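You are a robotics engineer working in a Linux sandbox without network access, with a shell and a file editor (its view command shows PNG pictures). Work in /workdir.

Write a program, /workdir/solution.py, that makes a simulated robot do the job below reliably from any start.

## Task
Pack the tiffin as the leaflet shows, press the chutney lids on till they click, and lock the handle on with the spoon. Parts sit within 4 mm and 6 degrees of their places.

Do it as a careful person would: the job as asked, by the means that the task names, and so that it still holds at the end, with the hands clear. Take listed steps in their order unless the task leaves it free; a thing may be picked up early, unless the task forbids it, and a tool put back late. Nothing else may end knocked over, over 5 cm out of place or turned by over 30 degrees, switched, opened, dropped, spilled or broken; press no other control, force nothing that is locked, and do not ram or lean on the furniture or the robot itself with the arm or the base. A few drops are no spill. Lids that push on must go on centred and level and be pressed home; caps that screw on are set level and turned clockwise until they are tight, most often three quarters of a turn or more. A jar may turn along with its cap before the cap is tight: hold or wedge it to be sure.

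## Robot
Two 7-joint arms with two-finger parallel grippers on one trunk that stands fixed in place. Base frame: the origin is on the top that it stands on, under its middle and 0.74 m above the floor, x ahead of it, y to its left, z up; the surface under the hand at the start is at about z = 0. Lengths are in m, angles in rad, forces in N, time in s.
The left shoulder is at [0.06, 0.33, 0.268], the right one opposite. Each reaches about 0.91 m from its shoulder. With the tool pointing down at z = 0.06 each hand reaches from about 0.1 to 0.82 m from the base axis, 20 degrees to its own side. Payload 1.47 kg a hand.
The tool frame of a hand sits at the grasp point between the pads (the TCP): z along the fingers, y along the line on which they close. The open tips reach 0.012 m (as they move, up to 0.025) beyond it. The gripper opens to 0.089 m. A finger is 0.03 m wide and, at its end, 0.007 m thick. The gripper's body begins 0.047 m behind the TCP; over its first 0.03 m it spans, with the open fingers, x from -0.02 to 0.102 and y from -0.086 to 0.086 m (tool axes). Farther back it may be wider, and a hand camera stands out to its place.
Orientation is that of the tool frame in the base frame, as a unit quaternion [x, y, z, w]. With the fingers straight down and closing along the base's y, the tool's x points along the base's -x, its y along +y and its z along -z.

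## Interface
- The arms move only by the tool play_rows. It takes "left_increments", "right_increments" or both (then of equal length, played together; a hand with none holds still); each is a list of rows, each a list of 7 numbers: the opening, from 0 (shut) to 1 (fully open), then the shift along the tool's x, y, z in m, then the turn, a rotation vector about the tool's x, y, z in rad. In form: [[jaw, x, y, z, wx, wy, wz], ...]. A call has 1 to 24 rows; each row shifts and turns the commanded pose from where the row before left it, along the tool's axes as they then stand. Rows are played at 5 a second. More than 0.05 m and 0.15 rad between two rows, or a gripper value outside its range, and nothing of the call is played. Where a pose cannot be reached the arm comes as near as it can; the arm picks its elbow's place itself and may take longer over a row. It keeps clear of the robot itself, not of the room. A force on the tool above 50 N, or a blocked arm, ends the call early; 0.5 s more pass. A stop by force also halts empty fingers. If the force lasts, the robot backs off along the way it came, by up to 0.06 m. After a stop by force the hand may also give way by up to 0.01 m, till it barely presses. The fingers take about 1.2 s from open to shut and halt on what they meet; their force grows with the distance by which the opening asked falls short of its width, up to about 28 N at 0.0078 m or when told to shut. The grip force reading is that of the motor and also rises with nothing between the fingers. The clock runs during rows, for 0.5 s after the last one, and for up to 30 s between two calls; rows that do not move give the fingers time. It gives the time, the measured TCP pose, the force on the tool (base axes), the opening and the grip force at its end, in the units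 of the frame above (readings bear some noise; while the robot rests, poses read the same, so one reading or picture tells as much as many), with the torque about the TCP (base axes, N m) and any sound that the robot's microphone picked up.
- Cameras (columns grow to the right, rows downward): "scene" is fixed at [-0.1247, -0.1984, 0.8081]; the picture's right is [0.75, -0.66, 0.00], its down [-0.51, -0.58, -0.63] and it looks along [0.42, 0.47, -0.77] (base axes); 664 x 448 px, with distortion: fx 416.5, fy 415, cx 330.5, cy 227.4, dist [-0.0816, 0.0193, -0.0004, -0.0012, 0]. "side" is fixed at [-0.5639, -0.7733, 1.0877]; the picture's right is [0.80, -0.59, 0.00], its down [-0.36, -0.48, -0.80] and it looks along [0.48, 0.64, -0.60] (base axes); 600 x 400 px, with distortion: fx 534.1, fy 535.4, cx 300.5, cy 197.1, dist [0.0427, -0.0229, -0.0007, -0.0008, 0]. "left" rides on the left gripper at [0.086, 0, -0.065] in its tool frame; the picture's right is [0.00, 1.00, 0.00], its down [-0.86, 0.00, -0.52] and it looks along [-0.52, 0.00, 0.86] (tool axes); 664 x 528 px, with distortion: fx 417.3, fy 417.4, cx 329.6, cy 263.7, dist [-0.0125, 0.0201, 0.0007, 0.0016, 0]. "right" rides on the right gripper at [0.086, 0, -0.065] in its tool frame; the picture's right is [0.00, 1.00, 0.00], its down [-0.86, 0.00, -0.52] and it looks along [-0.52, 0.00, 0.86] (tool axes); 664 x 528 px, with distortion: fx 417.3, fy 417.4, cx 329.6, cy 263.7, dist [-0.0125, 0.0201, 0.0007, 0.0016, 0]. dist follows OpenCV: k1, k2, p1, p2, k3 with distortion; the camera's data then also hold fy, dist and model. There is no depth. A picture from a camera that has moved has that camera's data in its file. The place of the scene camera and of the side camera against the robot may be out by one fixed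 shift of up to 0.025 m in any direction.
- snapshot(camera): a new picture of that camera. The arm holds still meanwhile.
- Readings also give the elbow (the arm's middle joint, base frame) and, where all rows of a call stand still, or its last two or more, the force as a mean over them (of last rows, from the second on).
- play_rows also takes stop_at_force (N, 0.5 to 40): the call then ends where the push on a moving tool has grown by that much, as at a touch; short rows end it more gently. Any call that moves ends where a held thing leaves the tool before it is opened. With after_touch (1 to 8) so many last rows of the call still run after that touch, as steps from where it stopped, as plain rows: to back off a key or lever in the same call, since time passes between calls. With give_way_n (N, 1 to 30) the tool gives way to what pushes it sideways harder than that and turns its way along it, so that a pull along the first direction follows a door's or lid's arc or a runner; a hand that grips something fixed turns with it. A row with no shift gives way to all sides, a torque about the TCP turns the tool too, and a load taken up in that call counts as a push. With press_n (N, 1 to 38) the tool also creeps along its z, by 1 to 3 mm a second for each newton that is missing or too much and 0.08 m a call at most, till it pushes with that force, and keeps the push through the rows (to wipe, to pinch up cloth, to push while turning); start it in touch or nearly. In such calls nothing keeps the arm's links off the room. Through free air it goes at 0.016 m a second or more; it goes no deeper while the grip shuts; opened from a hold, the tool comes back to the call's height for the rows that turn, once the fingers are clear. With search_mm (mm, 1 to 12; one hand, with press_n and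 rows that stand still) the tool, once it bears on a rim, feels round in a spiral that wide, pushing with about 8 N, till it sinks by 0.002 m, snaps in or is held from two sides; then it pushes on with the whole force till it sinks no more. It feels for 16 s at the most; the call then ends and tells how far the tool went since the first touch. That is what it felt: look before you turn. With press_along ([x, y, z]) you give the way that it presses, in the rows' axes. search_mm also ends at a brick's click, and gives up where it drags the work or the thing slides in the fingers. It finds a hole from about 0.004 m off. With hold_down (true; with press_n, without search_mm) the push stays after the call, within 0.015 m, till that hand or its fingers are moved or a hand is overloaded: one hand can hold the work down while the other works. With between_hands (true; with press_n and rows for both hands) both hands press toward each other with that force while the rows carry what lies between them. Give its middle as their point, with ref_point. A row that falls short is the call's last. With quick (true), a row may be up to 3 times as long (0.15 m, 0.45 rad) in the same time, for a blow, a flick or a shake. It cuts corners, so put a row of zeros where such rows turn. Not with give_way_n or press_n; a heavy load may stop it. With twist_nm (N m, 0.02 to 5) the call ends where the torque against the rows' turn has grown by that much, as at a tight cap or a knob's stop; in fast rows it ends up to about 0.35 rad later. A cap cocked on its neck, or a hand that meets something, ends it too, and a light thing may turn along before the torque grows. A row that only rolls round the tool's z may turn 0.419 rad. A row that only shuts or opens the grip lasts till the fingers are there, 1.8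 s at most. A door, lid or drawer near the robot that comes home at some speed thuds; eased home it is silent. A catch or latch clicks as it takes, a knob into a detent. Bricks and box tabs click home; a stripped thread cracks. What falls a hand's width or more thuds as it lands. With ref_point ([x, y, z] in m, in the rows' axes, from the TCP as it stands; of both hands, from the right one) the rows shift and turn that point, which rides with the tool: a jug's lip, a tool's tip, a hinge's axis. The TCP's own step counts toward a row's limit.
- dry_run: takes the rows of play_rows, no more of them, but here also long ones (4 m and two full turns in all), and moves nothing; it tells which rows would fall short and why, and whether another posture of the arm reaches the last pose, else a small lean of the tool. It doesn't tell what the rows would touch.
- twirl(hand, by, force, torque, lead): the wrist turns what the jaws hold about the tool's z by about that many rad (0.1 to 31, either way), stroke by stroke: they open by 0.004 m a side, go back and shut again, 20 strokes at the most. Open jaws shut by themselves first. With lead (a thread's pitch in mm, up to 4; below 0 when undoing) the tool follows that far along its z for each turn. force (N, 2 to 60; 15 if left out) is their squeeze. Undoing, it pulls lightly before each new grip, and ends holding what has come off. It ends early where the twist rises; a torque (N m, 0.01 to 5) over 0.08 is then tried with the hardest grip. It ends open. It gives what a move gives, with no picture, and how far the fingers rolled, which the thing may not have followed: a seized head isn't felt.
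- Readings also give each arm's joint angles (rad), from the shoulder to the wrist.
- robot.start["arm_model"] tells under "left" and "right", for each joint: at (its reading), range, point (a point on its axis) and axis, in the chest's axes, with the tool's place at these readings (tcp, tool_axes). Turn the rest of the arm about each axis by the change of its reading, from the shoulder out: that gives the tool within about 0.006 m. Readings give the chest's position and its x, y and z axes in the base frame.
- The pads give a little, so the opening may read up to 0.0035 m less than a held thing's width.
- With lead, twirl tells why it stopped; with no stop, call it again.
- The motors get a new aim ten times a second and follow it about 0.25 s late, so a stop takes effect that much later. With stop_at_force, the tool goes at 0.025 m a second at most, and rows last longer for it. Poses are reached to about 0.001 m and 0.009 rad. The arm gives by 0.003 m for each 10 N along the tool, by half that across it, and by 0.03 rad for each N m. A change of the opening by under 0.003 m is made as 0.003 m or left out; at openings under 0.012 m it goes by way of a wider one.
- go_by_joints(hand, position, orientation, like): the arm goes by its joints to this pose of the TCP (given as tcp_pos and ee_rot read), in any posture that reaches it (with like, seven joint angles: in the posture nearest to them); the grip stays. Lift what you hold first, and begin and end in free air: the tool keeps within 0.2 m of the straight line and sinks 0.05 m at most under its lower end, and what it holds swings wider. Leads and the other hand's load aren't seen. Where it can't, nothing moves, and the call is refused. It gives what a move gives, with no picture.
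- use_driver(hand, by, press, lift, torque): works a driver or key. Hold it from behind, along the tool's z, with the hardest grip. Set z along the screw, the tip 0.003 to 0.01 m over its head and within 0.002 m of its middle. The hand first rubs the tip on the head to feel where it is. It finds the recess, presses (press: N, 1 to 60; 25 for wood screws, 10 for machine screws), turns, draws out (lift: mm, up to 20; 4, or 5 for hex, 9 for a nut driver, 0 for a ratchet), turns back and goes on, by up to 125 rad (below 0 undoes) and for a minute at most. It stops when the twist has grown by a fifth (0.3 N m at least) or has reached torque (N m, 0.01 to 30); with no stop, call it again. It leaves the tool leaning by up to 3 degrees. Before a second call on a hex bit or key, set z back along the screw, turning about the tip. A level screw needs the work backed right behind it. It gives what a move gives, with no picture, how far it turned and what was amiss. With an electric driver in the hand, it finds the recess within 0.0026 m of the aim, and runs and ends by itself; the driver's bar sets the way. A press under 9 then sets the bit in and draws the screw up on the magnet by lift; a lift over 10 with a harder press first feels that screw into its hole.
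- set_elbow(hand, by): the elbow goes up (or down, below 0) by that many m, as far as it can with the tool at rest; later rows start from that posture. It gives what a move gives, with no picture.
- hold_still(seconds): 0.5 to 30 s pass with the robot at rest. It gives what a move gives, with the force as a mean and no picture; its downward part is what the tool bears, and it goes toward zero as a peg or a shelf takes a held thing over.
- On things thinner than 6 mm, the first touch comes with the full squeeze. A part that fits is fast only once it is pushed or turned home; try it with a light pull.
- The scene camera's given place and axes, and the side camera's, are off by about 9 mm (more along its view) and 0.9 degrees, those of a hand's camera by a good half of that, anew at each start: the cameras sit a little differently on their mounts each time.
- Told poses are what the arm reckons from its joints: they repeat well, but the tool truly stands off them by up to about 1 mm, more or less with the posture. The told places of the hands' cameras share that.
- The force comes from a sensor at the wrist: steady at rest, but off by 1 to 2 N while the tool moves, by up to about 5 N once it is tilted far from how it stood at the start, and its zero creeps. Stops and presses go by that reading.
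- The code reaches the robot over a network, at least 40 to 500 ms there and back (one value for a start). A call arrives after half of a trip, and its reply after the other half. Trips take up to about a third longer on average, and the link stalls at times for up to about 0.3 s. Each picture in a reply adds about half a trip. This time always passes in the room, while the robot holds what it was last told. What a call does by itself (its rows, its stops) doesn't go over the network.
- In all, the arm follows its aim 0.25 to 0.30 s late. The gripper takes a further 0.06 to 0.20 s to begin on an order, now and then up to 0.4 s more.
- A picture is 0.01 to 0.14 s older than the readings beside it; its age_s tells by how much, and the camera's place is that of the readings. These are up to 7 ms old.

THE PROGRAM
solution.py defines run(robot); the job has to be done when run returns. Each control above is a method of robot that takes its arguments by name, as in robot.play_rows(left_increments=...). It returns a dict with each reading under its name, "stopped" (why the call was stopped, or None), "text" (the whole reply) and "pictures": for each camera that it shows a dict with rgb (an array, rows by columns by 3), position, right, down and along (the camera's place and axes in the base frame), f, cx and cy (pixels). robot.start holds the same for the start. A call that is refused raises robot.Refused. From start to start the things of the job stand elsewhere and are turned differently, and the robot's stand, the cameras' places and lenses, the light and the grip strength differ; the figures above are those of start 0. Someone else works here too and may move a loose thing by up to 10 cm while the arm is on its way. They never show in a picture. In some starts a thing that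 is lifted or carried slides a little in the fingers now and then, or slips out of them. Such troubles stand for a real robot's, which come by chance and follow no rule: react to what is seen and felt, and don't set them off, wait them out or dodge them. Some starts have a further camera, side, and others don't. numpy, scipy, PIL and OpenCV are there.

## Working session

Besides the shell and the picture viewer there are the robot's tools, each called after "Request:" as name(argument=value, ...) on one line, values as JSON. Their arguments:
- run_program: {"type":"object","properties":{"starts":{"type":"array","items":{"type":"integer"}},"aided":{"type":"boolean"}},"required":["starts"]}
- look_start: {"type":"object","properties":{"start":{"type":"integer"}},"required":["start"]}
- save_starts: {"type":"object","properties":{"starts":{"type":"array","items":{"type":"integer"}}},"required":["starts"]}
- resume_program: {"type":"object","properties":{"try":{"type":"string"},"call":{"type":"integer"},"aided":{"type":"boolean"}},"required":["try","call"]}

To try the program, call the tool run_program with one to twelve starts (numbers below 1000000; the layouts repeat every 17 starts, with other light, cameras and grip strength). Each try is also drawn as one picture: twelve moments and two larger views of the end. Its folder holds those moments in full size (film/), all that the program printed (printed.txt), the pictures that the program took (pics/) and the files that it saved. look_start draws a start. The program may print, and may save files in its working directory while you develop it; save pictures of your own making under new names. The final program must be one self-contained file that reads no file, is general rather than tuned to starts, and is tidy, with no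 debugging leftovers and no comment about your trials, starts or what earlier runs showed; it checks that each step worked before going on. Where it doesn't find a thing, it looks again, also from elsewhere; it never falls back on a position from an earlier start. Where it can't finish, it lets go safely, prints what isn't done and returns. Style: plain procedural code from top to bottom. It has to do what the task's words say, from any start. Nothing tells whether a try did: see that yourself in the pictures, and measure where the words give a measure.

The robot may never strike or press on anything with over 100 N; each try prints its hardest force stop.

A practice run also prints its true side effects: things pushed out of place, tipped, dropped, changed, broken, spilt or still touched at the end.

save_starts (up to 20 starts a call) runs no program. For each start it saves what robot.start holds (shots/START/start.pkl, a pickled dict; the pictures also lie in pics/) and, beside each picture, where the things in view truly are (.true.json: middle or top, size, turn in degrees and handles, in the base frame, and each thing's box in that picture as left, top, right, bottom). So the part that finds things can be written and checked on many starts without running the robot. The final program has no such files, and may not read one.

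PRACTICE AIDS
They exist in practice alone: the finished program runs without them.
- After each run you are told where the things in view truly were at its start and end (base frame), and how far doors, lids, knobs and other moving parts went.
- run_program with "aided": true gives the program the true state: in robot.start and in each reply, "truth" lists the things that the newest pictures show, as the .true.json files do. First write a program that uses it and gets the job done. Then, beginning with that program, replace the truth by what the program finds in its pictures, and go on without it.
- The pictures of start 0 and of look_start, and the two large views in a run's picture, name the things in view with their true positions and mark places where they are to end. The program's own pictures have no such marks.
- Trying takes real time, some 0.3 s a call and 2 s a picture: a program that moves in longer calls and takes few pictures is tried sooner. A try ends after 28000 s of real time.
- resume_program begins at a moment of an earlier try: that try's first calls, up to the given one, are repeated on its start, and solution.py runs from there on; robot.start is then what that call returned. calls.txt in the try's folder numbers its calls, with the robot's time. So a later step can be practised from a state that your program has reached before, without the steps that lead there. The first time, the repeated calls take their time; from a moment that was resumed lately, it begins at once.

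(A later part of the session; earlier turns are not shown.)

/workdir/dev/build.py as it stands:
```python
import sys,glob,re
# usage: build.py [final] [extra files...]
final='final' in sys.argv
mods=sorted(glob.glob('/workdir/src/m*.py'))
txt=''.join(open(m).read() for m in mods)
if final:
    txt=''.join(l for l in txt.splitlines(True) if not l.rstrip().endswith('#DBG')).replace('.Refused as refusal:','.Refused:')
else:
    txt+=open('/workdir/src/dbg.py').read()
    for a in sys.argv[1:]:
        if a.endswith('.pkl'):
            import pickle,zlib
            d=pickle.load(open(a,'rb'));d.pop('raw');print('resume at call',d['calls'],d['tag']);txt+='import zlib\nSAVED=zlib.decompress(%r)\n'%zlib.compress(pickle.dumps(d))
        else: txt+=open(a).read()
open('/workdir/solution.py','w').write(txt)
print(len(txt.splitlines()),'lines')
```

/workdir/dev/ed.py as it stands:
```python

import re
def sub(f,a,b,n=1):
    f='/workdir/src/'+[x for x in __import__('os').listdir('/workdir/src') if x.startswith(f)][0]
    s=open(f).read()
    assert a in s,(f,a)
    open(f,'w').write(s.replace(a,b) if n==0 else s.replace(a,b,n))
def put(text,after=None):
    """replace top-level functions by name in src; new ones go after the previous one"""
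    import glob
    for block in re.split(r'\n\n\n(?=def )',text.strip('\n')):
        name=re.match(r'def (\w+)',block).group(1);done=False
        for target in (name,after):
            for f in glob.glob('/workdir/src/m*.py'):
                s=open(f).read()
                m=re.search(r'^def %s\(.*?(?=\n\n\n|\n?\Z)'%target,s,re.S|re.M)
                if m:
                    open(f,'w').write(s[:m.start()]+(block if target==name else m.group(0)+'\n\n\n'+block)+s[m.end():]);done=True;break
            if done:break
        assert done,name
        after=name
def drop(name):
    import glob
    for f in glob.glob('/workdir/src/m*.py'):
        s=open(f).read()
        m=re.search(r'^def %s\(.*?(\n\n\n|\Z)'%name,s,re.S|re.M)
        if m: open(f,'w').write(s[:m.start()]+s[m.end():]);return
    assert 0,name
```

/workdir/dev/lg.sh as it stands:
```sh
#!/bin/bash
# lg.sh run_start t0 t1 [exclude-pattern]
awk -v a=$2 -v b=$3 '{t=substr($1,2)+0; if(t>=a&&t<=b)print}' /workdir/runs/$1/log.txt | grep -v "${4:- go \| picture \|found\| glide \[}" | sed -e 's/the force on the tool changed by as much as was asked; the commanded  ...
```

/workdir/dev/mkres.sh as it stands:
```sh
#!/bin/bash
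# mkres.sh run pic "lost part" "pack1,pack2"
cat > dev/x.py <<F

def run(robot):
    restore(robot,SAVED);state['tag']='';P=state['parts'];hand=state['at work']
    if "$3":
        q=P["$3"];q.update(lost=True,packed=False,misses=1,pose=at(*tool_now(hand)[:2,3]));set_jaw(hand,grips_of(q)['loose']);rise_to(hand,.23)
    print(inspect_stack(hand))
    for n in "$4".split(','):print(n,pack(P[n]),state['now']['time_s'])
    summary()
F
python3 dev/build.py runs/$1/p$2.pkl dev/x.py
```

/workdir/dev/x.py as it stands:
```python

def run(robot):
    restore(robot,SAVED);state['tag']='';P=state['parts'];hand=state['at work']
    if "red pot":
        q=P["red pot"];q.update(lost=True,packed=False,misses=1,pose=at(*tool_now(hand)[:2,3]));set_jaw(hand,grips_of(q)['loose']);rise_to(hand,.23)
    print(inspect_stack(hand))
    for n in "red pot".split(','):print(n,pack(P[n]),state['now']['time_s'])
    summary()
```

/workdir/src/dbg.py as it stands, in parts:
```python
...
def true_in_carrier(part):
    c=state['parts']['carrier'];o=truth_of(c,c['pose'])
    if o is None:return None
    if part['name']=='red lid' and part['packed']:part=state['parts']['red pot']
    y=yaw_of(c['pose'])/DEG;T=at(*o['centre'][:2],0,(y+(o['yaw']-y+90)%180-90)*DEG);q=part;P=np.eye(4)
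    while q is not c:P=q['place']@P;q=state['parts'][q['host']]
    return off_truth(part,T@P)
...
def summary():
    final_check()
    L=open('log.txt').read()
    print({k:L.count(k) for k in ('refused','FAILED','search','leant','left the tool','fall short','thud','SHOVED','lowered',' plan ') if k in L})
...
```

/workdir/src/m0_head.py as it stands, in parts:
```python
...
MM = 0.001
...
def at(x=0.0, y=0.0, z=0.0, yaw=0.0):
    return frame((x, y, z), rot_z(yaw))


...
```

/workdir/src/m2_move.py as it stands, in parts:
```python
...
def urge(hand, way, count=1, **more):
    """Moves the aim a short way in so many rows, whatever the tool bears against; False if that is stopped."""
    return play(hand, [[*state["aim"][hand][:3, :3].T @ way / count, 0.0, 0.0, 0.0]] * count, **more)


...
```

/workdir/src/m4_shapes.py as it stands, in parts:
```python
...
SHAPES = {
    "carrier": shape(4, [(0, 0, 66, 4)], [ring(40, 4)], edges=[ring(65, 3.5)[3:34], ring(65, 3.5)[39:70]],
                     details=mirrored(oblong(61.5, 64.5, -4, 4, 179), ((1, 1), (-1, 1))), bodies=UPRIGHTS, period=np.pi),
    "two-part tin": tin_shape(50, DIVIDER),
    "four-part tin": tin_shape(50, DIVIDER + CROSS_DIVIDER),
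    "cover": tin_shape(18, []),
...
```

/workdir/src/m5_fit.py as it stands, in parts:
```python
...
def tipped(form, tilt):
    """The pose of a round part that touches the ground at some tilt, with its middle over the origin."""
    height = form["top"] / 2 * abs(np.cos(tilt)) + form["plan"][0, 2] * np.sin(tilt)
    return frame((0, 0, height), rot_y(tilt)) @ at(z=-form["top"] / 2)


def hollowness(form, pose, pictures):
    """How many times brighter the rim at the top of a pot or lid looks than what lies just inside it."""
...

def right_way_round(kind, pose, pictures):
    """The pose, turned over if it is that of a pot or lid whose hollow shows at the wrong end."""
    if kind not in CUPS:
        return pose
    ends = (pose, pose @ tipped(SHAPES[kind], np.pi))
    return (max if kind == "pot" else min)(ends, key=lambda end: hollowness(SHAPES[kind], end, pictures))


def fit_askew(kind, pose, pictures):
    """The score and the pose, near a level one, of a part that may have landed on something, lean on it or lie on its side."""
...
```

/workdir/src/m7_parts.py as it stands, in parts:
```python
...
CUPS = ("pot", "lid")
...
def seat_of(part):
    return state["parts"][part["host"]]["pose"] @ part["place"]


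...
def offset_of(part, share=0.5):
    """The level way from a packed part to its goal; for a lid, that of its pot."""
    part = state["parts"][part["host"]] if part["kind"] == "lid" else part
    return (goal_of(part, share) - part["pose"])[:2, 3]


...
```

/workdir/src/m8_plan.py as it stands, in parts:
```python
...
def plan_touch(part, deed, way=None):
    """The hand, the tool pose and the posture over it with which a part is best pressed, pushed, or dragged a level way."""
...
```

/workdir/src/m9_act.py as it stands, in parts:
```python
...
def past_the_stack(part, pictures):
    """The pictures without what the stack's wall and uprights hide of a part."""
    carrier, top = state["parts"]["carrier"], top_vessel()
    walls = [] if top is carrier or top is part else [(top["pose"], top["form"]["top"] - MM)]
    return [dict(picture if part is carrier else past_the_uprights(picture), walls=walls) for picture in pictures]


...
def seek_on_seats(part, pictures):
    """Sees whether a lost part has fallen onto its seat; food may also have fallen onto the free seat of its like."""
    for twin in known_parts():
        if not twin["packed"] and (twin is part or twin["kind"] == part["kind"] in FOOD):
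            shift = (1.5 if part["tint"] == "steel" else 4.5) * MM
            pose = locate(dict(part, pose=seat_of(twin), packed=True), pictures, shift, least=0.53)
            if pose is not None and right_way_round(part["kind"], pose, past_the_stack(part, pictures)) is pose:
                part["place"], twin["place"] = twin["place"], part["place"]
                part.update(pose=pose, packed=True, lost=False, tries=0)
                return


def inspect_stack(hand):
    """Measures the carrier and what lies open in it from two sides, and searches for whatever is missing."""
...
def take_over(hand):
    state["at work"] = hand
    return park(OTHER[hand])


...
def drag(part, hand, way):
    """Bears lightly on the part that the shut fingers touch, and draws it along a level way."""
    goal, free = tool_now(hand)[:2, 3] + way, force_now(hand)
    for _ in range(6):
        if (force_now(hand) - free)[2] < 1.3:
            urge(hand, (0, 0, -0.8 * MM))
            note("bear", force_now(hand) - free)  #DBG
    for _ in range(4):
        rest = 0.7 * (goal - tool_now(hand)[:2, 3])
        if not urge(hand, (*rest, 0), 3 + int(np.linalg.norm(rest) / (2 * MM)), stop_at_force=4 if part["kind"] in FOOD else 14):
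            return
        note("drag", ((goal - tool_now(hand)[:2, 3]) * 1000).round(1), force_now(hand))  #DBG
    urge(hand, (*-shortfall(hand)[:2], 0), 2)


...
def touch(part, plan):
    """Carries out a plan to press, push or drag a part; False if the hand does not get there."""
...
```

```bash
cd /workdir; dev/lg.sh 060_start74 0 2000 ' go \|route\|picture\| glide \[\|track carrier\|track middle\|said\|glide stop' | cut -c1-170 | head -40; dev/mkres.sh 059_start74 137 "red lid" "red lid"; sed -i 's/    for n in "red lid".*/    for i in range(2):try_to_seat(q);inspect_stack(state["at work"]);print(q["pose"].round(3));find_again(q,state["at work"])/' dev/x.py;  python3 dev/build.py runs/059_start74/p137.pkl dev/x.py
```

```text
[826.1] track red pot 0.0 moved [-10.7 -5.8 0. 0. -0. 0. ] true [178.4 118.5 -54.7] y0.0 t180/0 inspect
[843.9] ! search red pot 0 0.77 [ 0.4391 -0.1513 0.027 ] 180 [ 0.1 0.3 -1. ] y0.0 t180/180
[843.9] plan red pot 5.7 right [ 1.4642 -0.6817 -1.2585 2.5053 0. 0.7052 1.7997] [ 0.8721 1.0501 0.4439 1.0308 -0. 1.9512 -2.6491] True
[903.5] REBASE [-0.2 0.4 -1.9]
[905.4] track red pot 0.72 moved [-1. 0.1 -0. 0. -0. 0. ] true [ 0.7 -0. -1. ] y0.0 t180/180 pick red pot
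[910.4] pick miss [0. 1. 0.6]
[913.4] grip 0.0345 0.0381 9.4 [-0.4 -0.3 0.4]
[923.0] refused right [ 0.8521 0.9864 0.5828 0.8042 0. 2.2418 -2.5197] it found no way there; nothing moved
[934.8] hold red pot 0.91 0.92 slid [-0.1 0.1 -0.1 -0.3 -3.6 0.3] true [ 1. 0. -0.8] y0.0 t90/90 0.0381
[938.0] hold red pot 0.9 0.91 slid [-0. 0. 0.2 -0.1 -1. -0.2] true [ 0.5 0.4 -0.5] y0.0 t89/89 0.0381
[942.4] SHOVED tomato chutney pot [ 1. 0. -2.] play_rows
[947.8] lowered red pot [0. 0.] -2.1 at [ 0.5 -0.5] lead [-0.2 -0.2 0.4] [-0.4 -0.1 0.9] [0.02, -0.07, 0.03]
[963.4] ! red pot r seen [-103.3 -127.5] true [ -91.4 -138.4 -49. ] y0.0 t89/0
[963.4] plan red pot 4.0 left [ 0.6462 -0.5808 0.7743 2.5802 -0.1898 1.3356 -1.0162] [ 1.4373 1.0202 -0.3877 1.11 -0.3803 1.6232 2.2695] True
[997.5] track red pot 0.78 moved [ 0. -0.2 -0.1 0. 0. 0. ] true [-1. 0.2 0.1] y0.0 t89/90 pick red pot
[1002.6] pick miss [-0.1 0. 0. ]
[1005.8] grip 0.0345 0.0381 9.7 [-0.6 0.3 1.3]
[1025.1] hold red pot 0.79 0.8 slid [ 0.5 -0.3 0.1 -0.1 29.5 -0.1] true [-0.4 -0.4 -0.7] y0.0 t1/0 0.0381
[1030.3] SHOVED tomato chutney pot [ 0. 0. -2.] play_rows
[1035.4] lowered red pot [0. 0.] -0.2 at [ 0.4 -0.1] lead [ 0. 0.1 -0. ] [-0.5 0.3 1. ] [-0.11, -0.11, -0.11]
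[1048.8] ! red pot l seen [138.4 72.6] true [137.8 73.9 -54. ] y0.0 t0/0
[1048.8] plan red pot 1.1 left [ 0.9266 0.3122 -0. 1.6381 0. 1.1913 -2.215 ] [ 0.8497 -0.1928 -0. 2.2448 0. 1.0896 -2.3337] False
[1061.7] track red pot 0.84 moved [ 1.2 0.3 0. -0. -0. -0. ] true [-1.2 -0.3 -0. ] y0.0 t0/0 pick red pot
[1066.7] pick miss [0.5 0.3 0.3]
[1069.7] grip 0.0345 0.0384 9.7 [-0.8 0.3 1.3]
[1084.0] hold red pot 0.86 0.86 slid [ 0.6 -0.3 0.4 2.9 1.1 0.3] true [-1.3 -0.6 0.3] y0.0 t0/0 0.0384
[1090.2] hold red pot 0.82 0.83 slid [ 0.4 -0.3 0.3 3.8 1.3 0.3] true [-1. -0.2 -0.1] y0.0 t0/0 0.0384
[1100.1] lowered red pot [0. 0.] -0.8 at [-0.3 0.3] lead [0.6 0.1 0.8] [-0.7 0.1 1.2] [-0.04, -0.14, -0.01]
[1115.9] track red pot 0.86 moved [-0.4 -0.9 0. -0. 0. 0. ] true [-0.5 -0.1 -0.4] y0.0 t0/0 inspect
[1115.9] ! red pot l seen [-0.2 -1.3] true [-0.4 -1.5 0. ] y0.0 t0/0
resume at call 699 failed
2191 lines
resume at call 699 failed
2191 lines
```

Request:
resume_program(try="059_start74", call=699, aided=true)

```text
start 74: the program ran to its end; ended at 1554 s after 138 calls; force stops 0; side effects: none; picture: runs/061_start74/film.png
truly, at the start (base frame, m): tiffin carrier middle [0.302, 0.028, 0.09], turned -90.0 degrees; two-part tiffin tin middle [0.295, 0.191, 0.025], turned -83.0 degrees; two-part tiffin tin middle [0.221, 0.397, 0.025], turned 75.0 degrees; four-part tiffin tin middle [0.45, 0.295, 0.025], turned -87.0 degrees; shallow tiffin cover middle [0.449, 0.105, 0.009], turned -84.0 degrees; carrying handle middle [0.464, -0.041, 0.025], turned 0.0 degrees; locking spoon middle [0.493, -0.269, 0.019], turned -96.0 degrees; cheela roll middle [0.299, -0.133, 0.015], turned -2.0 degrees; cheela roll middle [0.299, -0.193, 0.015], turned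 3.0 degrees; laddu middle [0.268, -0.252, 0.019], turned 90.0 degrees; laddu middle [0.268, -0.314, 0.019], turned 160.0 degrees; laddu middle [0.33, -0.252, 0.019], turned -130.0 degrees; laddu middle [0.33, -0.314, 0.019], turned -60.0 degrees; mint chutney pot middle [0.156, 0.0, 0.014], turned 48.0 degrees; tomato chutney pot middle [0.424, -0.21, 0.014], turned 34.0 degrees; chutney pot lid middle [0.604, -0.351, 0.005], turned 105.0 degrees
truly, at the end (base frame, m): tiffin carrier middle [0.305, 0.023, 0.09], turned -93.0 degrees; two-part tiffin tin middle [0.304, 0.023, 0.029], turned 88.0 degrees; two-part tiffin tin middle [0.304, 0.022, 0.073], turned 87.0 degrees; four-part tiffin tin middle [0.45, 0.295, 0.025], turned -87.0 degrees; shallow tiffin cover middle [0.472, 0.091, 0.009], turned -81.0 degrees; carrying handle middle [0.464, -0.041, 0.025], turned 0.0 degrees; locking spoon middle [0.493, -0.269, 0.019], turned -96.0 degrees; laddu middle [0.268, -0.252, 0.019], turned 90.0 degrees; laddu middle [0.268, -0.314, 0.019], turned 160.0 degrees; laddu middle [0.339, -0.254, 0.018], turned -126.0 degrees; laddu middle [0.335, -0.306, 0.018], turned -56.0 degrees; mint chutney pot middle [0.242, 0.204, 0.02], turned 7.0 degrees; tomato chutney pot middle [0.333, 0.021, 0.068], turned -59.0 degrees; chutney pot lid middle [0.604, -0.351, 0.005], turned 105.0 degrees; chutney pot lid middle [0.442, -0.121, 0.022], turned -45.0 degrees; spoon rest middle [0.493, -0.269, 0.008], turned -96.0 degrees
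True
[[-0.     0.707 -0.707  0.244]
 [-0.    -0.707 -0.707  0.324]
 [-1.     0.     0.     0.023]
 [ 0.     0.     0.     1.   ]]
[[-0.     0.707 -0.707  0.444]
 [-0.    -0.707 -0.707 -0.116]
 [-1.     0.     0.     0.023]
 [ 0.     0.     0.     1.   ]]
END tin1.0 tin1.4 pot0.7/t180 tin321.7/y6 lad271.6/t35 lad313.2 lad312.9/t35 lad271.5 cov225.9/y12 han230.1/y-87 spo363.4/y-3
{'search': 15, 'leant': 2, 'lowered': 2, ' plan ': 2}
```

```bash
cd /workdir; dev/lg.sh 061_start74 0 3000 ' go \|route\|picture\| glide \[\|track carrier\|track middle\|track red pot\|said\|glide stop' | cut -c1-170 | head -40
```

```text
[1285.6] track red lid 0.45 moved [ 0.5 -4.9 -0. -0. -0. 0. ] true None inspect
[1302.8] ! search red lid 0 0.79 [ 0.2447 -0.0392 0.0096] 180 [ 0.7 -0.8 -0.4] y0.0 t180/180
[1302.8] plan red lid 10.7 left [ 1.301 0.2776 0.2221 1.8915 -0.6785 1.6838 2.4979] [-1.0657 -0.2299 0.7359 2.6822 0.4065 1.2996 0.1468] True
[1356.4] track red lid 0.89 moved [-0.6 0.1 -0. -0. 0. 0. ] true [-0.4 -0.1 -0.4] y0.0 t180/180 pick red lid
[1361.2] REBASE [-0.3 0. -2. ]
[1362.0] pick miss [-0.1 0.4 0.9]
[1365.2] grip 0.038 0.0453 21.6 [ 0.1 -0.6 1.9]
[1373.0] REBASE [ 0.3 -0.1 2.1]
[1392.6] hold red lid 0.93 0.92 slid [ 0.1 0.8 -0.6 1.1 5.6 -3.5] true [ 0.2 -0. -0.4] y0.0 t90/90 0.0453
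[1395.8] hold red lid 0.9 0.92 slid [-0.1 0.8 -0.6 1.1 11.8 -3.6] true [ 0.4 0.3 -0.3] y0.0 t90/90 0.0453
[1405.2] lowered red lid [0. 0.] -0.1 at [0.5 0.1] lead [-0. 0.2 -0.3] [-0.2 -0.8 1.4] [0.19, -0.04, -0.04]
[1439.3] ! search red lid 0 0.76 [0.2404 0.3132 0.0236] 91 [-0.5 0.8 -0.5] y0.0 t90/91
[1439.3] plan red lid 4.6 right [ 1.0504 0.7882 0.2675 1.3407 -0. 0.9519 -2.69 ] [ 1.9043 0.2686 -1.2963 2.4119 -0. 0.612 -0.1621] True
[1484.5] track red lid 0.84 moved [ 0.1 0.5 0.1 -0. 0. 0. ] true [ 0.6 0.2 -0.6] y0.0 t90/91 pick red lid
[1489.4] pick miss [-0.8 0.1 0.7]
[1492.8] grip 0.038 0.0453 22.2 [-0.9 -1. 0.2]
[1507.7] hold red lid 0.94 0.94 slid [ 0.1 0.1 0.2 0.2 5.6 -0.3] true [ 0.9 -0.2 -0.3] y0.0 t91/90 0.0453
[1518.0] lowered red lid [0. 0.] -0.1 at [-0.1 0.2] lead [0.4 0.2 0.3] [-0.9 -0.8 0.2] [0.09, -0.14, 0.06]
[1550.6] ! search red lid 0 0.75 [ 0.4456 -0.118 0.0232] 91 [-0.8 1. -0.4] y0.0 t90/91
```

```bash
cd /workdir; python3 - <<'E'
exec(open('dev/ed.py').read())
put('''
def right_way_round(kind, pose, pictures):
    """The pose, but that of a pot or lid with its y axis level, and turned over if its hollow shows at the wrong end."""
    if kind not in CUPS:
        return pose
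    pose = pose @ at(yaw=np.arctan2(pose[2, 1], pose[2, 0]))
    ends = (pose, pose @ tipped(SHAPES[kind], np.pi))
    return (max if kind == "pot" else min)(ends, key=lambda end: hollowness(SHAPES[kind], end, pictures))
''')
sub('m9','right_way_round(part["kind"], pose, past_the_stack(part, pictures)) is pose:','right_way_round(part["kind"], pose, past_the_stack(part, pictures))[2, 2] > 0:')
E
dev/mkres.sh 058_start69 132 "second laddu" "second laddu"; python3 - <<'E'
s=open('/workdir/dev/x.py').read()
s=s.replace('    summary()','''    q=P['second laddu']
    for w in ((-7,-7),None,None,None,(4,0),None,None):
        way=offset_of(q) if w is None else (seat_of(q)[:2,:2]@w)*MM
        plan=plan_touch(q,'drag',way)
        if plan['cost']==np.inf:print('inf');continue
        take_over(plan['hand']);touch(q,plan);inspect_stack(plan['hand']);print(w,(plan['low'][:2,:2].T@way*1000).round(1),true_in_carrier(q))
    summary()''')
open('/workdir/dev/x.py','w').write(s)
E
python3 dev/build.py runs/058_start69/p132.pkl dev/x.py
```

```text
resume at call 904 failed
2192 lines
resume at call 904 failed
2198 lines
```

Request:
resume_program(try="058_start69", call=904, aided=true)

```text
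start 69: the program ran to its end; ended at 2290 s after 244 calls; force stops 0; side effects: none; picture: runs/062_start69/film.png
truly, at the start (base frame, m): tiffin carrier middle [0.249, 0.307, 0.09], turned -83.0 degrees; two-part tiffin tin middle [0.197, 0.485, 0.025], turned 16.0 degrees; two-part tiffin tin middle [0.236, 0.679, 0.025], turned -130.0 degrees; four-part tiffin tin middle [0.459, 0.606, 0.025], turned -98.0 degrees; shallow tiffin cover middle [0.435, 0.398, 0.009], turned -108.0 degrees; carrying handle middle [0.441, 0.237, 0.025], turned 4.0 degrees; locking spoon middle [0.433, 0.0, 0.019], turned -89.0 degrees; cheela roll middle [0.236, 0.155, 0.015], turned -23.0 degrees; cheela roll middle [0.215, 0.098, 0.015], turned -18.0 degrees; laddu middle [0.165, 0.054, 0.019], turned 69.0 degrees; laddu middle [0.143, -0.004, 0.019], turned 139.0 degrees; laddu middle [0.223, 0.032, 0.019], turned -151.0 degrees; laddu middle [0.201, -0.026, 0.019], turned -81.0 degrees; mint chutney pot middle [0.555, 0.045, 0.014], turned -1.0 degrees; tomato chutney pot middle [0.495, -0.065, 0.014], turned 173.0 degrees; chutney pot lid middle [0.36, -0.053, 0.005], turned -92.0 degrees
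truly, at the end (base frame, m): tiffin carrier middle [0.24, 0.308, 0.09], turned -82.0 degrees; two-part tiffin tin middle [0.239, 0.308, 0.073], turned -82.0 degrees; two-part tiffin tin middle [0.24, 0.308, 0.029], turned -82.0 degrees; four-part tiffin tin middle [0.239, 0.309, 0.117], turned 98.0 degrees; shallow tiffin cover middle [0.435, 0.398, 0.009], turned -108.0 degrees; carrying handle middle [0.441, 0.237, 0.025], turned 4.0 degrees; locking spoon middle [0.433, 0.0, 0.019], turned -89.0 degrees; cheela roll middle [0.26, 0.311, 0.021], turned -82.0 degrees; cheela roll middle [0.219, 0.305, 0.021], turned 98.0 degrees; laddu middle [0.156, 0.053, 0.018], turned 74.0 degrees; laddu middle [0.214, 0.328, 0.112], turned 46.0 degrees; laddu middle [0.265, 0.289, 0.112], turned -58.0 degrees; laddu middle [0.291, 0.221, 0.014], turned 108.0 degrees; mint chutney pot middle [0.211, 0.306, 0.068], turned 92.0 degrees; tomato chutney pot middle [0.267, 0.312, 0.068], turned 31.0 degrees; chutney pot lid middle [0.211, 0.306, 0.08], turned 171.0 degrees
True
second laddu True 1994.2
(-7, -7) [ 4.4 -8.8] [-4.  -4.6 -1.5] y0.0 t35/0
None [ 4.6 -2.1] [-3.5 -1.7 -1.5] y0.0 t35/0
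None [-1.8  2. ] [-2.4 -0.8 -1.5] y0.0 t35/0
None [-1.1  0.7] [-0.4 -1.1 -1.5] y0.0 t35/0
(4, 0) [-3.8  0.8] [ 2.5 -1.5 -1.5] y0.0 t39/0
None [3.7 0.3] [-0.3 -0.1 -1.5] y0.0 t35/0
None [ 0.7 -1. ] [-1.4 -1.  -1.5] y0.0 t35/0
END tin0.0 rol1.2 rol2.2 tin1.0 pot1.2 pot2.1 lid2.1 tin1.4 lad1.5/t35 lad2.3/t35 lad44.3/t35 lad44.1/t35 cov254.2/y-26 han262.7/y86 spo376.8/y-7
{'search': 5, 'SHOVED': 5, 'lowered': 1, ' plan ': 1}
```

```bash
cd /workdir; dev/lg.sh 062_start69 0 5000 ' go \|route\|picture\| glide \[\|inspect\|said\|glide stop' | cut -c1-150 | head -60
```

```text
[1863.7] ! search second laddu 0 0.66 [0.2905 0.2206 0. ] 0 [ 0.5 0.4 -1.5] y0.0 t35/0
[1863.7] plan second laddu 4.1 left [ 0.0664 0.3746 1.5202 1.9765 2.7346 -1.1764 -0.6092] [-2.3872 0.6174 2.7387 2.5514 2.8936 -1.1798 2.6312] False
[1882.9] track second laddu 0.6 moved [ 7. 4.8 0. -0. -0. 0. ] true [ 1.2 -0.3 -1.5] y0.0 t35/0 pick second laddu
[1888.3] pick miss [ 0.4 0.2 -0.1]
[1891.8] grip 0.0292 0.0328 10.5 [-0.2 -0.6 1.1]
[1898.5] track second laddu 0.67 moved [ 0.3 2.6 0. -0. -0. 0. ] true [ 0.9 -0. -1.5] y0.0 t35/0 pick second laddu
[1904.0] pick miss [0.2 0.2 0.7]
[1907.0] grip 0.0292 0.0324 10.6 [-0.3 -0.6 1. ]
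[1912.5] REBASE [0.6 0.1 2.2]
[1914.6] track second laddu 0.7 moved [ 2. 3.7 0. -0. -0. -0. ] true [-1.1 -0.9 -1.5] y0.0 t35/0 pick second laddu
[1919.8] pick miss [-0.2 -0.2 -0.6]
[1923.1] grip 0.0292 0.0324 8.4 [-0.5 -0.8 1.1]
[1929.6] track second laddu 0.71 moved [-1.3 1.9 0. -0. -0. 0. ] true [ 0.9 -0.7 -1.5] y0.0 t35/0 pick second laddu
[1934.8] pick miss [-0.4 -0.3 -0.5]
[1938.2] grip 0.0292 0.0324 8.3 [-0.2 -0.6 1.1]
[1939.2] REBASE [-1.4 -0.8 -1.4]
[1957.0] hold second laddu 0.7 0.73 slid [ 0.4 -0. -0.7 -0.5 15.7 0.1] true [ 0.6 0.1 -2. ] y0.0 t35/0 0.0324
[1957.0] track upper tin 0.85 moved [ 0.2 -0.4 0. 0. 0. -3.7] true [-0.3 0.5 0.8] y0.0 t0/0 hold second laddu
[1962.1] hold second laddu 0.75 0.78 slid [ 0.2 -0.1 -0.8 0.1 4.4 0.3] true [ 0.6 -0.3 -1. ] y0.0 t35/0 0.0324
[1962.1] track upper tin 0.7 moved [ 0.1 -0.1 0. 0. 0. -0.9] true [-0.4 0.7 0.8] y0.1 t0/0 hold second laddu
[1969.7] lowered second laddu [0. 0.] -0.1 at [ 0. -0.1] lead [-0.3 -0.3 0.3] [-0.4 -0.5 0.8] [0.07, -0.08, 0.0]
[1994.2] ! second laddu l seen [-0.4 -1.3] true [-0.4 -1.5 -1.5] y0.0 t35/0
[2018.5] bear [0.9 0.3 1.5]
[2020.4] SHOVED tiffin carrier [-2. 0. 0.] play_rows
[2020.4] SHOVED mint chutney pot [-2. 1. 0.] play_rows
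[2020.4] drag [-2.9 1.6] [ 2.1 -2.5 3.7]
[2021.9] SHOVED tiffin carrier [-3. 1. 0.] play_rows
[2021.9] SHOVED mint chutney pot [-3. 1. 0.] play_rows
[2021.9] SHOVED tomato chutney pot [-4. 0. 0.] play_rows
[2021.9] drag [-0.9 0.2] [ 2.3 -1.9 4.3]
[2023.3] drag [-0. 0.2] [ 3. -0.9 4. ]
[2024.6] drag [0.1 0.2] [ 2.5 -1.2 4. ]
[2063.7] bear [-0.2 0.1 2.5]
[2065.2] drag [ 1.4 -0.9] [-1.3 -0.5 3.8]
[2066.5] drag [ 0.7 -0.2] [-1.4 -0.7 4.1]
[2067.8] drag [ 0.5 -0.2] [-1.1 -0.7 3.9]
[2069.1] drag [-0.1 0.3] [-1. -0.4 3.7]
[2116.7] bear [0.4 0. 1.3]
[2118.0] drag [ 1.2 -0.8] [-0.5 -0.5 3.7]
[2119.3] drag [ 0.4 -0.6] [-1.3 -0.2 4.2]
[2120.7] drag [ 0.2 -0.6] [-0.7 -0.4 3.6]
[2122.0] drag [-0.1 1. ] [-1.1 -0.9 2.4]
[2154.8] bear [0.2 0.1 0.8]
[2155.7] bear [0.2 0. 1. ]
[2156.6] bear [1.1 0.1 3. ]
[2157.9] drag [ 0.8 -0.9] [-0.7 -0.2 5.8]
[2159.2] drag [0.3 0.1] [-1.4 0.1 6.1]
[2160.5] drag [0.2 0.1] [-1.1 -0.1 5.8]
[2161.8] drag [0.1 0.1] [-0.8 -0.1 5.5]
[2194.2] bear [-0.5 0. 1.8]
[2195.7] drag [ 0.5 -1.6] [-0.9 -0.5 1.6]
[2197.1] drag [ 0.8 -1.1] [-0.3 -0.4 2.9]
[2198.4] drag [ 0.2 -0.6] [-0.7 -0.4 1.6]
[2199.8] drag [-0.3 1. ] [-0.7 -0.5 3.4]
[2232.6] bear [0. 0.5 2. ]
[2234.1] drag [0.7 0.8] [ 0.8 -1.3 3.4]
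[2235.4] drag [ 0.4 -0. ] [-0.4 -1. 2.1]
[2236.8] drag [ 0.3 -0. ] [-0.7 -0.9 2. ]
[2238.1] drag [-0.4 0.3] [-1.2 -0.4 3.4]
[2270.6] bear [-0.3 0.5 1.7]
```

```bash
cd /workdir; python3 - <<'E'
exec(open('dev/ed.py').read())
sub('m9','urge(hand, (0, 0, -0.8 * MM))','urge(hand, (0, 0, -(0.4 if part["kind"] == "laddu" else 0.8) * MM))')
E
cat src/m1_arm.py src/m3_pics.py
```

```text
# ---------------------------------------------------------------- the arms and the room around them

SHOULDER = {"left": np.array([0.06, 0.33, 0.268]), "right": np.array([0.06, -0.33, 0.268])}
SENSE = {"left": -1, "right": 1}
LINKS = np.array([(0, 0, 0), (0, 0, 0), (0, 0, 0), (0.0525, 0, 0.293), (-0.0775, 0, 0.3425), (0, 0, 0),
                  (-0.076, 0, 0.097)])
FLANGE = at(z=0.1498, yaw=np.pi)
LOWEST = np.array([-2.9, -1.3, -2.9, 0.6, -2.92, -1.5, -2.92])
HIGHEST = np.array([2.9, 1.75, 2.9, 3.08, 2.92, 2.9, 2.92])
# Ways to hold an arm: the swings of the wrist round the tool's axis, and the way the upper arm leans (0 for either).
# In all but the first the wrist is turned over, which brings the hand close to its own shoulder.
STANCES = [((0.0, 0.2, -0.2, 0.4, -0.4, 0.6, -0.6, 0.85, -0.85), 0)] + [
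    ((2.7 * side, 2.5 * side, 2.3 * side), lean) for side in (1, -1) for lean in (1, -1)]
LENS = np.array([0.086, 0, -0.065])
# Balls (joint, place, radius) that cover an arm: the shoulder and upper arm, the elbow and forearm, the wrist.
ARM_BALLS = ((1, (0, 0.045, 0.03), 0.07), (1, (0, -0.045, 0.03), 0.07), (2, (0, 0, 0.15), 0.06),
             (3, (0, 0, 0), 0.09), (3, (-0.03, 0.07, 0), 0.075), (3, (-0.0775, 0, 0.08), 0.08), (3, (-0.0775, 0, 0.2), 0.06),
             (4, (0, 0, 0), 0.07), (4, (0, 0.053, -0.012), 0.05), (6, (0, 0, -0.1), 0.052))
# The camera's pole and the feet of the two arms.
TRUNK_BALLS = np.array([(0, 0, 0.03, 0.055), (0.025, 0, 0.09, 0.048)]
                       + [(-0.01 - 0.13 * t, 0, 0.13 + 0.55 * t, 0.04) for t in np.linspace(0, 1, 12)]
                       + [(*SHOULDER[hand][:2], z, 0.055 if z else 0.066) for hand in HANDS for z in np.arange(5) * 0.05])


def joint_frames(hand, joints):
    """The frames of the seven joints and of the tool."""
    result, current = [], frame(SHOULDER[hand], np.eye(3))
    for index, angle in enumerate(joints):
        current = current @ frame(LINKS[index], rot_y(angle) if index % 2 else rot_z(SENSE[hand] * angle))
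        result.append(current)
    return result + [current @ FLANGE]


def joints_for(hand, tool, swing, lean=0):
    """Joint angles for a tool pose, with the wrist swung that far round the tool's axis; None if out of reach."""
    flange = tool @ inverse(FLANGE)
    shoulder = moved(inverse(flange), SHOULDER[hand])
    roll = (np.pi - np.arctan2(shoulder[1], shoulder[0]) + swing) % (2 * np.pi) - np.pi
    wrist = flange[:3, :3] @ rot_z(-roll)
    span = wrist.T @ (flange[:3, 3] - SHOULDER[hand]) - LINKS[6]
    upper, fore = np.linalg.norm(LINKS[3:5], axis=1)
    bend = (span @ span - upper ** 2 - fore ** 2) / (2 * upper * fore)
    if abs(bend) > 1:
        return None
    elbow = np.arccos(bend) + np.arcsin(LINKS[3, 0] / upper) - np.arcsin(LINKS[4, 0] / fore)
    across, _, along = rot_y(-elbow) @ LINKS[3] + LINKS[4]
    if abs(span[1]) > 0.97 * abs(across):
        return None
    turn = np.arcsin(-span[1] / across)
    if abs(swing) > 2:
        turn = np.copysign(np.pi, turn) - turn
    nod = np.arctan2(across * np.cos(turn), along) - np.arctan2(span[0], span[2])
    nod = (nod + 2) % (2 * np.pi) - 2
    axes = wrist @ rot_y(-nod) @ rot_z(-turn) @ rot_y(-elbow)
    lean = lean or -np.sign(axes[2, 0])
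    spin = np.arctan2(lean * axes[2, 1], -lean * axes[2, 0]) if np.hypot(*axes[2, :2]) > 0.02 else 0.0
    axes = axes @ rot_z(-spin)
    joints = np.array([np.arctan2(-axes[0, 1], axes[1, 1]), np.arctan2(-axes[2, 0], axes[2, 2]),
                       spin, elbow, turn, nod, roll])
    joints[::2] *= SENSE[hand]
    return joints if np.all(joints > LOWEST) and np.all(joints < HIGHEST) else None


def stance_of(hand, joints):
    turn = SENSE[hand] * joints[4]
    return STANCES[0 if abs(turn) < np.pi / 2 else 1 + 2 * int(turn > 0) + int(joints[1] < 0)]


def tip_reach(opening):
    """How far the fingertips stand beyond the TCP."""
    return np.sqrt(0.055 ** 2 - (opening / 2 - 0.0089) ** 2) - 0.030


def hand_balls(opening):
    """Balls (x, y, z, radius) that cover the gripper and its camera, in the tool frame."""
    half, tip = opening / 2, tip_reach(opening)
    finger = np.array([(0.009, half + 0.003, tip - 0.006, 0.006), (-0.009, half + 0.003, tip - 0.006, 0.006),
                       (0, half + 0.004, tip - 0.02, 0.012), (0, half + 0.008, tip - 0.045, 0.013),
                       (0, half + 0.024, -0.036, 0.012), (0, min(half + 0.037, 0.073), -0.054, 0.014),
                       (0, 0.018, -0.082, 0.04)])
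    body = [(0, 0, -0.12, 0.045), (0, 0, -0.17, 0.045), (0.089, 0, -0.082, 0.024), (0.055, 0, -0.1, 0.02),
            (-0.04, 0, -0.098, 0.025)]
    return np.vstack([finger, finger * (1, -1, 1, 1), body])


def arm_balls(hand, joints, tool_balls):
    """Balls that cover an arm's links, and those of its tool, in the base frame."""
    frames = joint_frames(hand, joints)
    links = np.array([(*moved(frames[index], place), radius) for index, place, radius in ARM_BALLS])
    return links, np.c_[moved(frames[7], tool_balls[:, :3]), tool_balls[:, 3]]


def gap_between(first, second):
    distance = np.linalg.norm(first[:, None, :3] - second[None, :, :3], axis=2)
    return (distance - first[:, None, 3] - second[None, :, 3]).min()


def surroundings(hand, ignore=(), other_joints=None):
    """What a hand has to keep clear of: the other arm as balls, and things as posts (x, y, radius, top)."""
    other = OTHER[hand]
    arm = arm_balls(other, joints_now(other) if other_joints is None else other_joints, hand_balls(FULL_OPEN))
    return np.vstack(arm), posts_of_things(ignore)


def clearance(hand, joints, tool_balls, around):
    """The least gap between an arm in this posture and everything around it. Gaps to the arms count less."""
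    links, tool = arm_balls(hand, joints, tool_balls)
    balls = np.vstack([links[2:], tool])
    x, y, z, radius = balls.T
    room, posts = state["room"], around[1]
    gaps = [room["front"] - x, room["left"] - y, np.maximum(y - room["clutter"], z - 0.19)]
    for foot, low, high in room["leaflets"]:
        gaps.append(np.maximum.reduce([low - y, y - high, z - 0.28, 0.875 * (foot - x) + 0.484 * z]))
    level = np.hypot(x - posts[:, :1], y - posts[:, 1:2]) - posts[:, 2:3]
    gaps.extend(np.maximum(level, z - posts[:, 3:]))
    padded = np.c_[x, y, z, np.maximum(radius, 0.022)]
    to_arms = min(gap_between(padded, around[0]) - 0.005, gap_between(padded[5:], links[:3]) + 0.008)
    return min((np.min(gaps, axis=0) - radius).min(), gap_between(balls[1:], TRUNK_BALLS), 0.6 * to_arms)


def doubt_about(hand, joints):
    """A cost for how near a posture is to those that the robot has refused."""
    offsets = [np.abs(joints - other) for side, other in state["refused"] if side == hand]
    return sum(np.inf if offset.max() < 0.1 else 0.7 * (offset[:6].max() < 0.4) for offset in offsets)


def postures(hand, stance, tools, tool_balls, around, margin=0.004):
    """Yields (cost, joint angles at the first pose) for every swing of the wrist in which all the poses are clear."""
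    swings, lean = stance
    for swing in swings:
        chain, least = [], 1.0
        for tool in tools:
            joints = joints_for(hand, tool, swing, lean)
            if joints is None or (chain and abs(joints[6] - chain[-1][6]) > 1.5):
                break
            least = min(least, clearance(hand, joints, tool_balls, around))
            if least < margin:
                break
            chain.append(joints)
        else:
            doubt = doubt_about(hand, chain[0])
            if doubt < np.inf:
                yield abs(swing - swings[0]) + 0.01 / (least - margin + 0.004) + doubt, chain[0]
            if least > 0.025 and not doubt:
                return


def best_posture(hand, stance, tool, tool_balls, around, margin=0.004):
    found = postures(hand, stance, [tool], tool_balls, around, margin)
    return min(found, key=lambda posture: posture[0], default=(0, None))[1]


def stretch_is_clear(hand, start, end, tool_balls, around, steady):
    """Whether the arm can go by its joints between two postures, no closer to things than at the ends."""
    if steady:
        first, middle, last = (joint_frames(hand, joints)[7][2, :3] for joints in (start, (start + end) / 2, end))
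        if np.linalg.norm(middle - (first + last) / 2) > 0.15:
            return False
    if any(doubt_about(hand, joints) == np.inf for joints in pieces(hand, start, end)[:-1]):
        return False
    needed = min(0.014, *(clearance(hand, joints, tool_balls, around) - 0.002 for joints in (start, end)))
    count = int(sweep(start, end) / 0.02) + 2
    steps = sorted(np.linspace(0, 1, count + 1)[1:-1], key=lambda step: abs(step - 0.5))
    return all(clearance(hand, start + (end - start) * step, tool_balls, around) > needed for step in steps)


def sweep(start, end):
    """Roughly how far the arm's links move between two postures."""
    return np.abs(end - start) @ (0.5, 0.5, 0.3, 0.4, 0.2, 0.2, 0.12)


def pieces(hand, start, end):
    """The postures that cut a stretch into pieces on which the tool neither strays nor sinks far."""
    middle = (start + end) / 2
    first, between, last = (joint_frames(hand, joints)[7][:3, 3] for joints in (start, middle, end))
    if np.linalg.norm(between - (first + last) / 2) < 0.15 and between[2] > min(first[2], last[2]) - 0.03:
        return [end]
    return pieces(hand, start, middle) + pieces(hand, middle, end)


def stations(hand, ends, tool_balls, around):
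    """Yields postures to pass through: straight over the two ends first, then anywhere."""
    ends = [(stance_of(hand, joints), joint_frames(hand, joints)[7]) for joints in ends]
    for height in (0.14, 0.22, 0.28, 0.35):
        for stance, tool in ends:
            if tool[2, 3] < height - 0.01:
                yield best_posture(hand, stance, raised(tool, height - tool[2, 3]), tool_balls, around)
    chance, first, last = state["chance"], ends[0][1][:2, 3], ends[1][1][:2, 3]
    for stance, tool in ends * 300:
        place = first + chance.random() * (last - first) + chance.normal(0, 0.08, 2)
        turned = frame((*place, chance.uniform(0.12, 0.38)), rot_z(chance.normal(0, 1.2)) @ tool[:3, :3])
        yield best_posture(hand, stance, turned, tool_balls, around, 0.02)


def find_route(hand, start, goal, tool_balls, around, steady, roundabout=False):
    """Postures that lead clear of everything from one posture to another, or None."""
    def link(chains, joints):
        nearest = sorted(chains, key=lambda chain: sweep(chain[-1], joints) + 0.1 * len(chain))[:3]
        return next((chain + [joints] for chain in nearest
                     if stretch_is_clear(hand, chain[-1], joints, tool_balls, around, steady)), None)

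    if not roundabout and stretch_is_clear(hand, start, goal, tool_balls, around, steady):
        return pieces(hand, start, goal)
    outward, homeward = [[start]], [[goal]]
    for joints in itertools.islice(stations(hand, (start, goal), tool_balls, around), 8 * roundabout, None):
        if joints is not None:
            out, home = link(outward, joints), link(homeward, joints)
            if out and home:
                chain = out + home[-2::-1]
                return [piece for a, b in zip(chain, chain[1:]) for piece in pieces(hand, a, b)]
            if out or home:
                (outward if out else homeward).append(out or home)
    return None




# ---------------------------------------------------------------- pictures

WOOD = np.array([0.45, 0.33, 0.22])
ROOM_BOX = (0, 1.0, -0.9, 1.2)
ROOM_STEP = 0.004


def finger_hulls(opening):
    """Convex pieces of the two fingers, as corner points in the tool frame."""
    half, tip = opening / 2, tip_reach(opening)
    boxes = [((-0.0155, 0.0155), (half - 0.0005, half + 0.0075), (tip - 0.045, tip + 0.0005)),
             ((-0.01, 0.01), (half, half + 0.014), (tip - 0.045, tip - 0.008)),
             ((-0.01, 0.01), (half, half + 0.021), (tip - 0.08, tip - 0.033)),
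             ((-0.008, 0.008), (half, half + 0.05), (tip - 0.08, tip - 0.05))]
    return [np.array(list(itertools.product(*box))) * (1, side, 1) for box in boxes for side in (1, -1)]


def develop(raw, hand, tool, opening):
    """Turns a camera's reply into a picture that knows where it was taken from."""
    turn = Rotation.from_matrix(np.c_[raw["right"], raw["down"], raw["along"]])
    picture = {"hand": hand, "tool": tool, "opening": opening, "raw": np.asarray(raw["rgb"], np.uint8),
               "told": frame(raw["position"], turn.as_matrix()), "dist": np.array(raw.get("dist", np.zeros(5)), float),
               "lens": np.array([[raw["f"], 0, raw["cx"]], [0, raw.get("fy", raw["f"]), raw["cy"]], [0, 0, 1]])}
    correct(picture)
    return picture


def correct(picture):
    """Applies what is known of the camera's mount and colour cast, and masks the fingers."""
    hand = picture["hand"]
    picture["pose"] = at(*-state["bias"][hand]) @ picture["told"] @ twist(state["mount"][hand])
    picture["rgb"] = cv2.GaussianBlur(picture["raw"] * np.float32(state["balance"][hand]), (0, 0), 0.7)
    picture["field"] = edge_field(picture["rgb"], 6)
    picture["seen"] = np.zeros(picture["raw"].shape[:2], np.uint8)
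    picture["seen"][3:-3, 3:-3] = 1
    picture["seen"] = masked(picture, [moved(picture["tool"], hull) for hull in finger_hulls(picture["opening"])])["seen"]


def take_picture(hand):
    call("hold_still", seconds=0.5)
    reply = call("snapshot", camera=hand)
    keep(reply["pictures"][hand], reply, hand, state.get("tag", ""))  #DBG
    return develop(reply["pictures"][hand], hand, tool_now(hand), opening_now(hand))


def project(picture, points):
    """Pixel coordinates of points in the base frame."""
    local = (points - picture["pose"][:3, 3]) @ picture["pose"][:3, :3]
    depth = np.maximum(local[..., 2], 0.004)
    x, y = local[..., 0] / depth, local[..., 1] / depth
    k1, k2, p1, p2, k3 = picture["dist"]
    a, b = np.clip(x, -1.1, 1.1), np.clip(y, -1.1, 1.1)
    r2 = a * a + b * b
    gain = 1 + r2 * (k1 + r2 * (k2 + r2 * k3))
    lens = picture["lens"]
    return np.stack([lens[0, 0] * (x * gain + 2 * p1 * a * b + p2 * (r2 + 2 * a * a)) + lens[0, 2],
                     lens[1, 1] * (y * gain + p1 * (r2 + 2 * b * b) + 2 * p2 * a * b) + lens[1, 2]], axis=-1)


def rays(picture, pixels):
    """Directions through pixels, in the camera's own axes."""
    flat = cv2.undistortPoints(np.array(pixels, float).reshape(-1, 1, 2), picture["lens"], picture["dist"])
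    return np.c_[flat.reshape(-1, 2), np.ones(len(flat))]


def sample(image, pixels):
    """Image values at a list or a table of pixel positions; zero outside the image."""
    table = np.float32(pixels).reshape(-1, pixels.shape[-2], 2)
    return cv2.remap(image, table, None, cv2.INTER_LINEAR).reshape(pixels.shape[:-1] + image.shape[2:])


def outline(picture, points):
    return cv2.convexHull(np.int32(np.round(np.clip(project(picture, points), -20000, 20000))))


def masked(picture, hulls, window=None):
    """The picture without what lies behind some convex bodies, or outside a convex window."""
    seen = picture["seen"].copy()
    if window is not None:
        seen &= cv2.erode(cv2.fillConvexPoly(np.zeros_like(seen), outline(picture, window), 1), np.ones((5, 5)))
    for hull in hulls:
        cv2.fillConvexPoly(seen, outline(picture, hull), 0)
        cv2.polylines(seen, [outline(picture, hull)], True, 0, 6)
    return dict(picture, seen=seen)


def shares(rgb):
    return rgb / (rgb.sum(axis=-1, keepdims=True) + 1e-3)


def level_grid(box, height, step):
    """Points of a level rectangle (x from, x to, y from, y to); rows run along y and columns along x."""
    x, y = np.meshgrid(np.arange(box[0], box[1], step), np.arange(box[2], box[3], step))
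    return np.dstack([x, y, np.full_like(x, height)])


def box_round(pose, reach):
    return np.repeat(pose[:2, 3], 2) + (-reach, reach, -reach, reach)


def balance_colours(pictures):
    """Channel gains that take a camera's colour cast out of the table top."""
    grid = level_grid((0.1, 0.5, -0.4, 0.45), 0, 0.005)
    seen = np.vstack([sample(picture["raw"], project(picture, grid))[sample(picture["seen"], project(picture, grid)) > 0]
                      for picture in pictures])
    tints = shares(np.float32(seen[(seen.max(axis=1) < 250) & (seen.max(axis=1) > 50)]))
    warmth = tints[:, 0] - tints[:, 2]
    return WOOD / np.median(tints[warmth > 0.6 * np.percentile(warmth, 85)], axis=0)


def bare_table(pictures, grid):
    """For each point of a grid on the table: in how many pictures it is in view, and in how many it is bare wood."""
    views, bare = np.zeros(grid.shape[:2]), np.zeros(grid.shape[:2])
    for picture in pictures:
        pixels, eye = project(picture, grid), picture["pose"][:3, 3]
        seen = (sample(picture["seen"], pixels) > 0) & (np.linalg.norm(grid - eye, axis=2) < 2.2 * eye[2])
        red, green, blue = np.moveaxis(shares(sample(picture["rgb"], pixels)), 2, 0)
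        views += seen
        bare += seen & (red - blue > 0.115) & (abs(green - WOOD[1]) < 0.035)
    return views, bare


def measure_room(pictures):
    """Finds the two walls and the leaflets' stands from where the bare table ends."""
    grid = level_grid(ROOM_BOX, 0, ROOM_STEP)
    views, bare = bare_table(pictures, grid)
    labels, _ = ndimage.label(ndimage.binary_opening(bare > 0.3 * views, iterations=2))
    table = labels == np.bincount(labels[labels > 0]).argmax()
    x, y = grid[0, :, 0], grid[:, 0, 1]
    left = np.percentile(np.where(table, y[:, None], -1).max(axis=0)[(x > 0.1) & (x < 0.62)], 80)
    depth = np.where(table, x, 0).max(axis=1)
    near = depth[(y < left) & (y > left - 1.05)]
    front = np.percentile(near, 88)
    leaflets = []
    if np.any(near < front - 0.1):
        foot = np.median(near[near < front - 0.1])
        covered = ndimage.binary_opening((depth < foot + 0.018) & (y < left - 0.15), iterations=4)
        for rows, in ndimage.find_objects(ndimage.label(covered | ndimage.binary_closing(covered, iterations=8))[0]):
            if len(y[rows]) * ROOM_STEP > 0.15:
                leaflets.append((foot, y[rows][0] - ROOM_STEP, y[rows][-1] + ROOM_STEP))
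    return {"front": front, "left": left, "leaflets": leaflets, "clutter": left, "bare": bare > 0.6 * views}


def matched_rays(pictures):
    """Pairs of rays (picture, picture, ray, ray, weight) that meet the same mark in two pictures."""
    finder, marks, found = cv2.SIFT_create(1200, contrastThreshold=0.015, enable_precise_upscale=True), [], []
    for picture in pictures:
        grey = cv2.cvtColor(picture["raw"], cv2.COLOR_RGB2GRAY)
        spots, looks = finder.detectAndCompute(grey, cv2.erode(picture["seen"], np.ones((15, 15))))
        if len(spots) > 10:
            marks.append((picture, rays(picture, [spot.pt for spot in spots]), np.array([spot.size for spot in spots]),
                          np.sqrt(looks / (looks.sum(axis=1, keepdims=True) + 1e-6))))
    for first, second in itertools.combinations(marks, 2):
        pairs = np.array([(best.queryIdx, best.trainIdx) for best, next_best in
                          cv2.BFMatcher().knnMatch(first[3], second[3], k=2) if best.distance < 0.75 * next_best.distance])
        if len(pairs) >= 12:
            found.append((first[0], second[0], first[1][pairs[:, 0]], second[1][pairs[:, 1]],
                          np.minimum(1, 4 / first[2][pairs[:, 0]])))
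    return found


def ray_misses(matches, mount):
    """By how many pixels matched rays miss each other if the camera sits off its told place by mount."""
    offset, misses = twist(mount), []
    for first, second, first_rays, second_rays, weight in matches:
        step = inverse(first["told"] @ offset) @ second["told"] @ offset
        essential = np.cross(step[:3, 3], step[:3, :3], axis=0)
        a, b = second_rays @ essential.T, first_rays @ essential
        spread = np.sqrt((a[:, :2] ** 2 + b[:, :2] ** 2).sum(axis=1) + 1e-12)
        misses.append(weight * first["lens"][0, 0] * (first_rays * a).sum(axis=1) / spread)
    return np.concatenate(misses)


def calibrate(hand, pictures):
    """Works out how a hand's camera really sits on its mount, and the level shift between its told place and the tool's."""
    own = [picture for picture in pictures if picture["hand"] == hand]
    matches, mount = matched_rays(own), state["mount"][hand]
    for scale in (5, 1.5, 0.4) if matches else ():
        mount = least_squares(lambda six: np.r_[ray_misses(matches, six), six * 30], mount, loss="cauchy",
                              f_scale=scale, x_scale=MM, max_nfev=25).x
    note("mount", hand, (mount * 1000).round(2), len(own), len(matches), (abs(ray_misses(matches, mount)) < 0.5).sum(), np.median(abs(ray_misses(matches, mount))))  #DBG
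    terms = np.vstack([np.c_[np.eye(3, 2), picture["tool"][:3, :3]] for picture in own])
    spans = np.concatenate([picture["told"][:3, 3] - moved(picture["tool"], LENS) for picture in own])
    state["mount"][hand], state["bias"][hand] = mount, np.linalg.lstsq(terms, spans, rcond=0.05)[0][:2]
    for picture in own:
        correct(picture)
```

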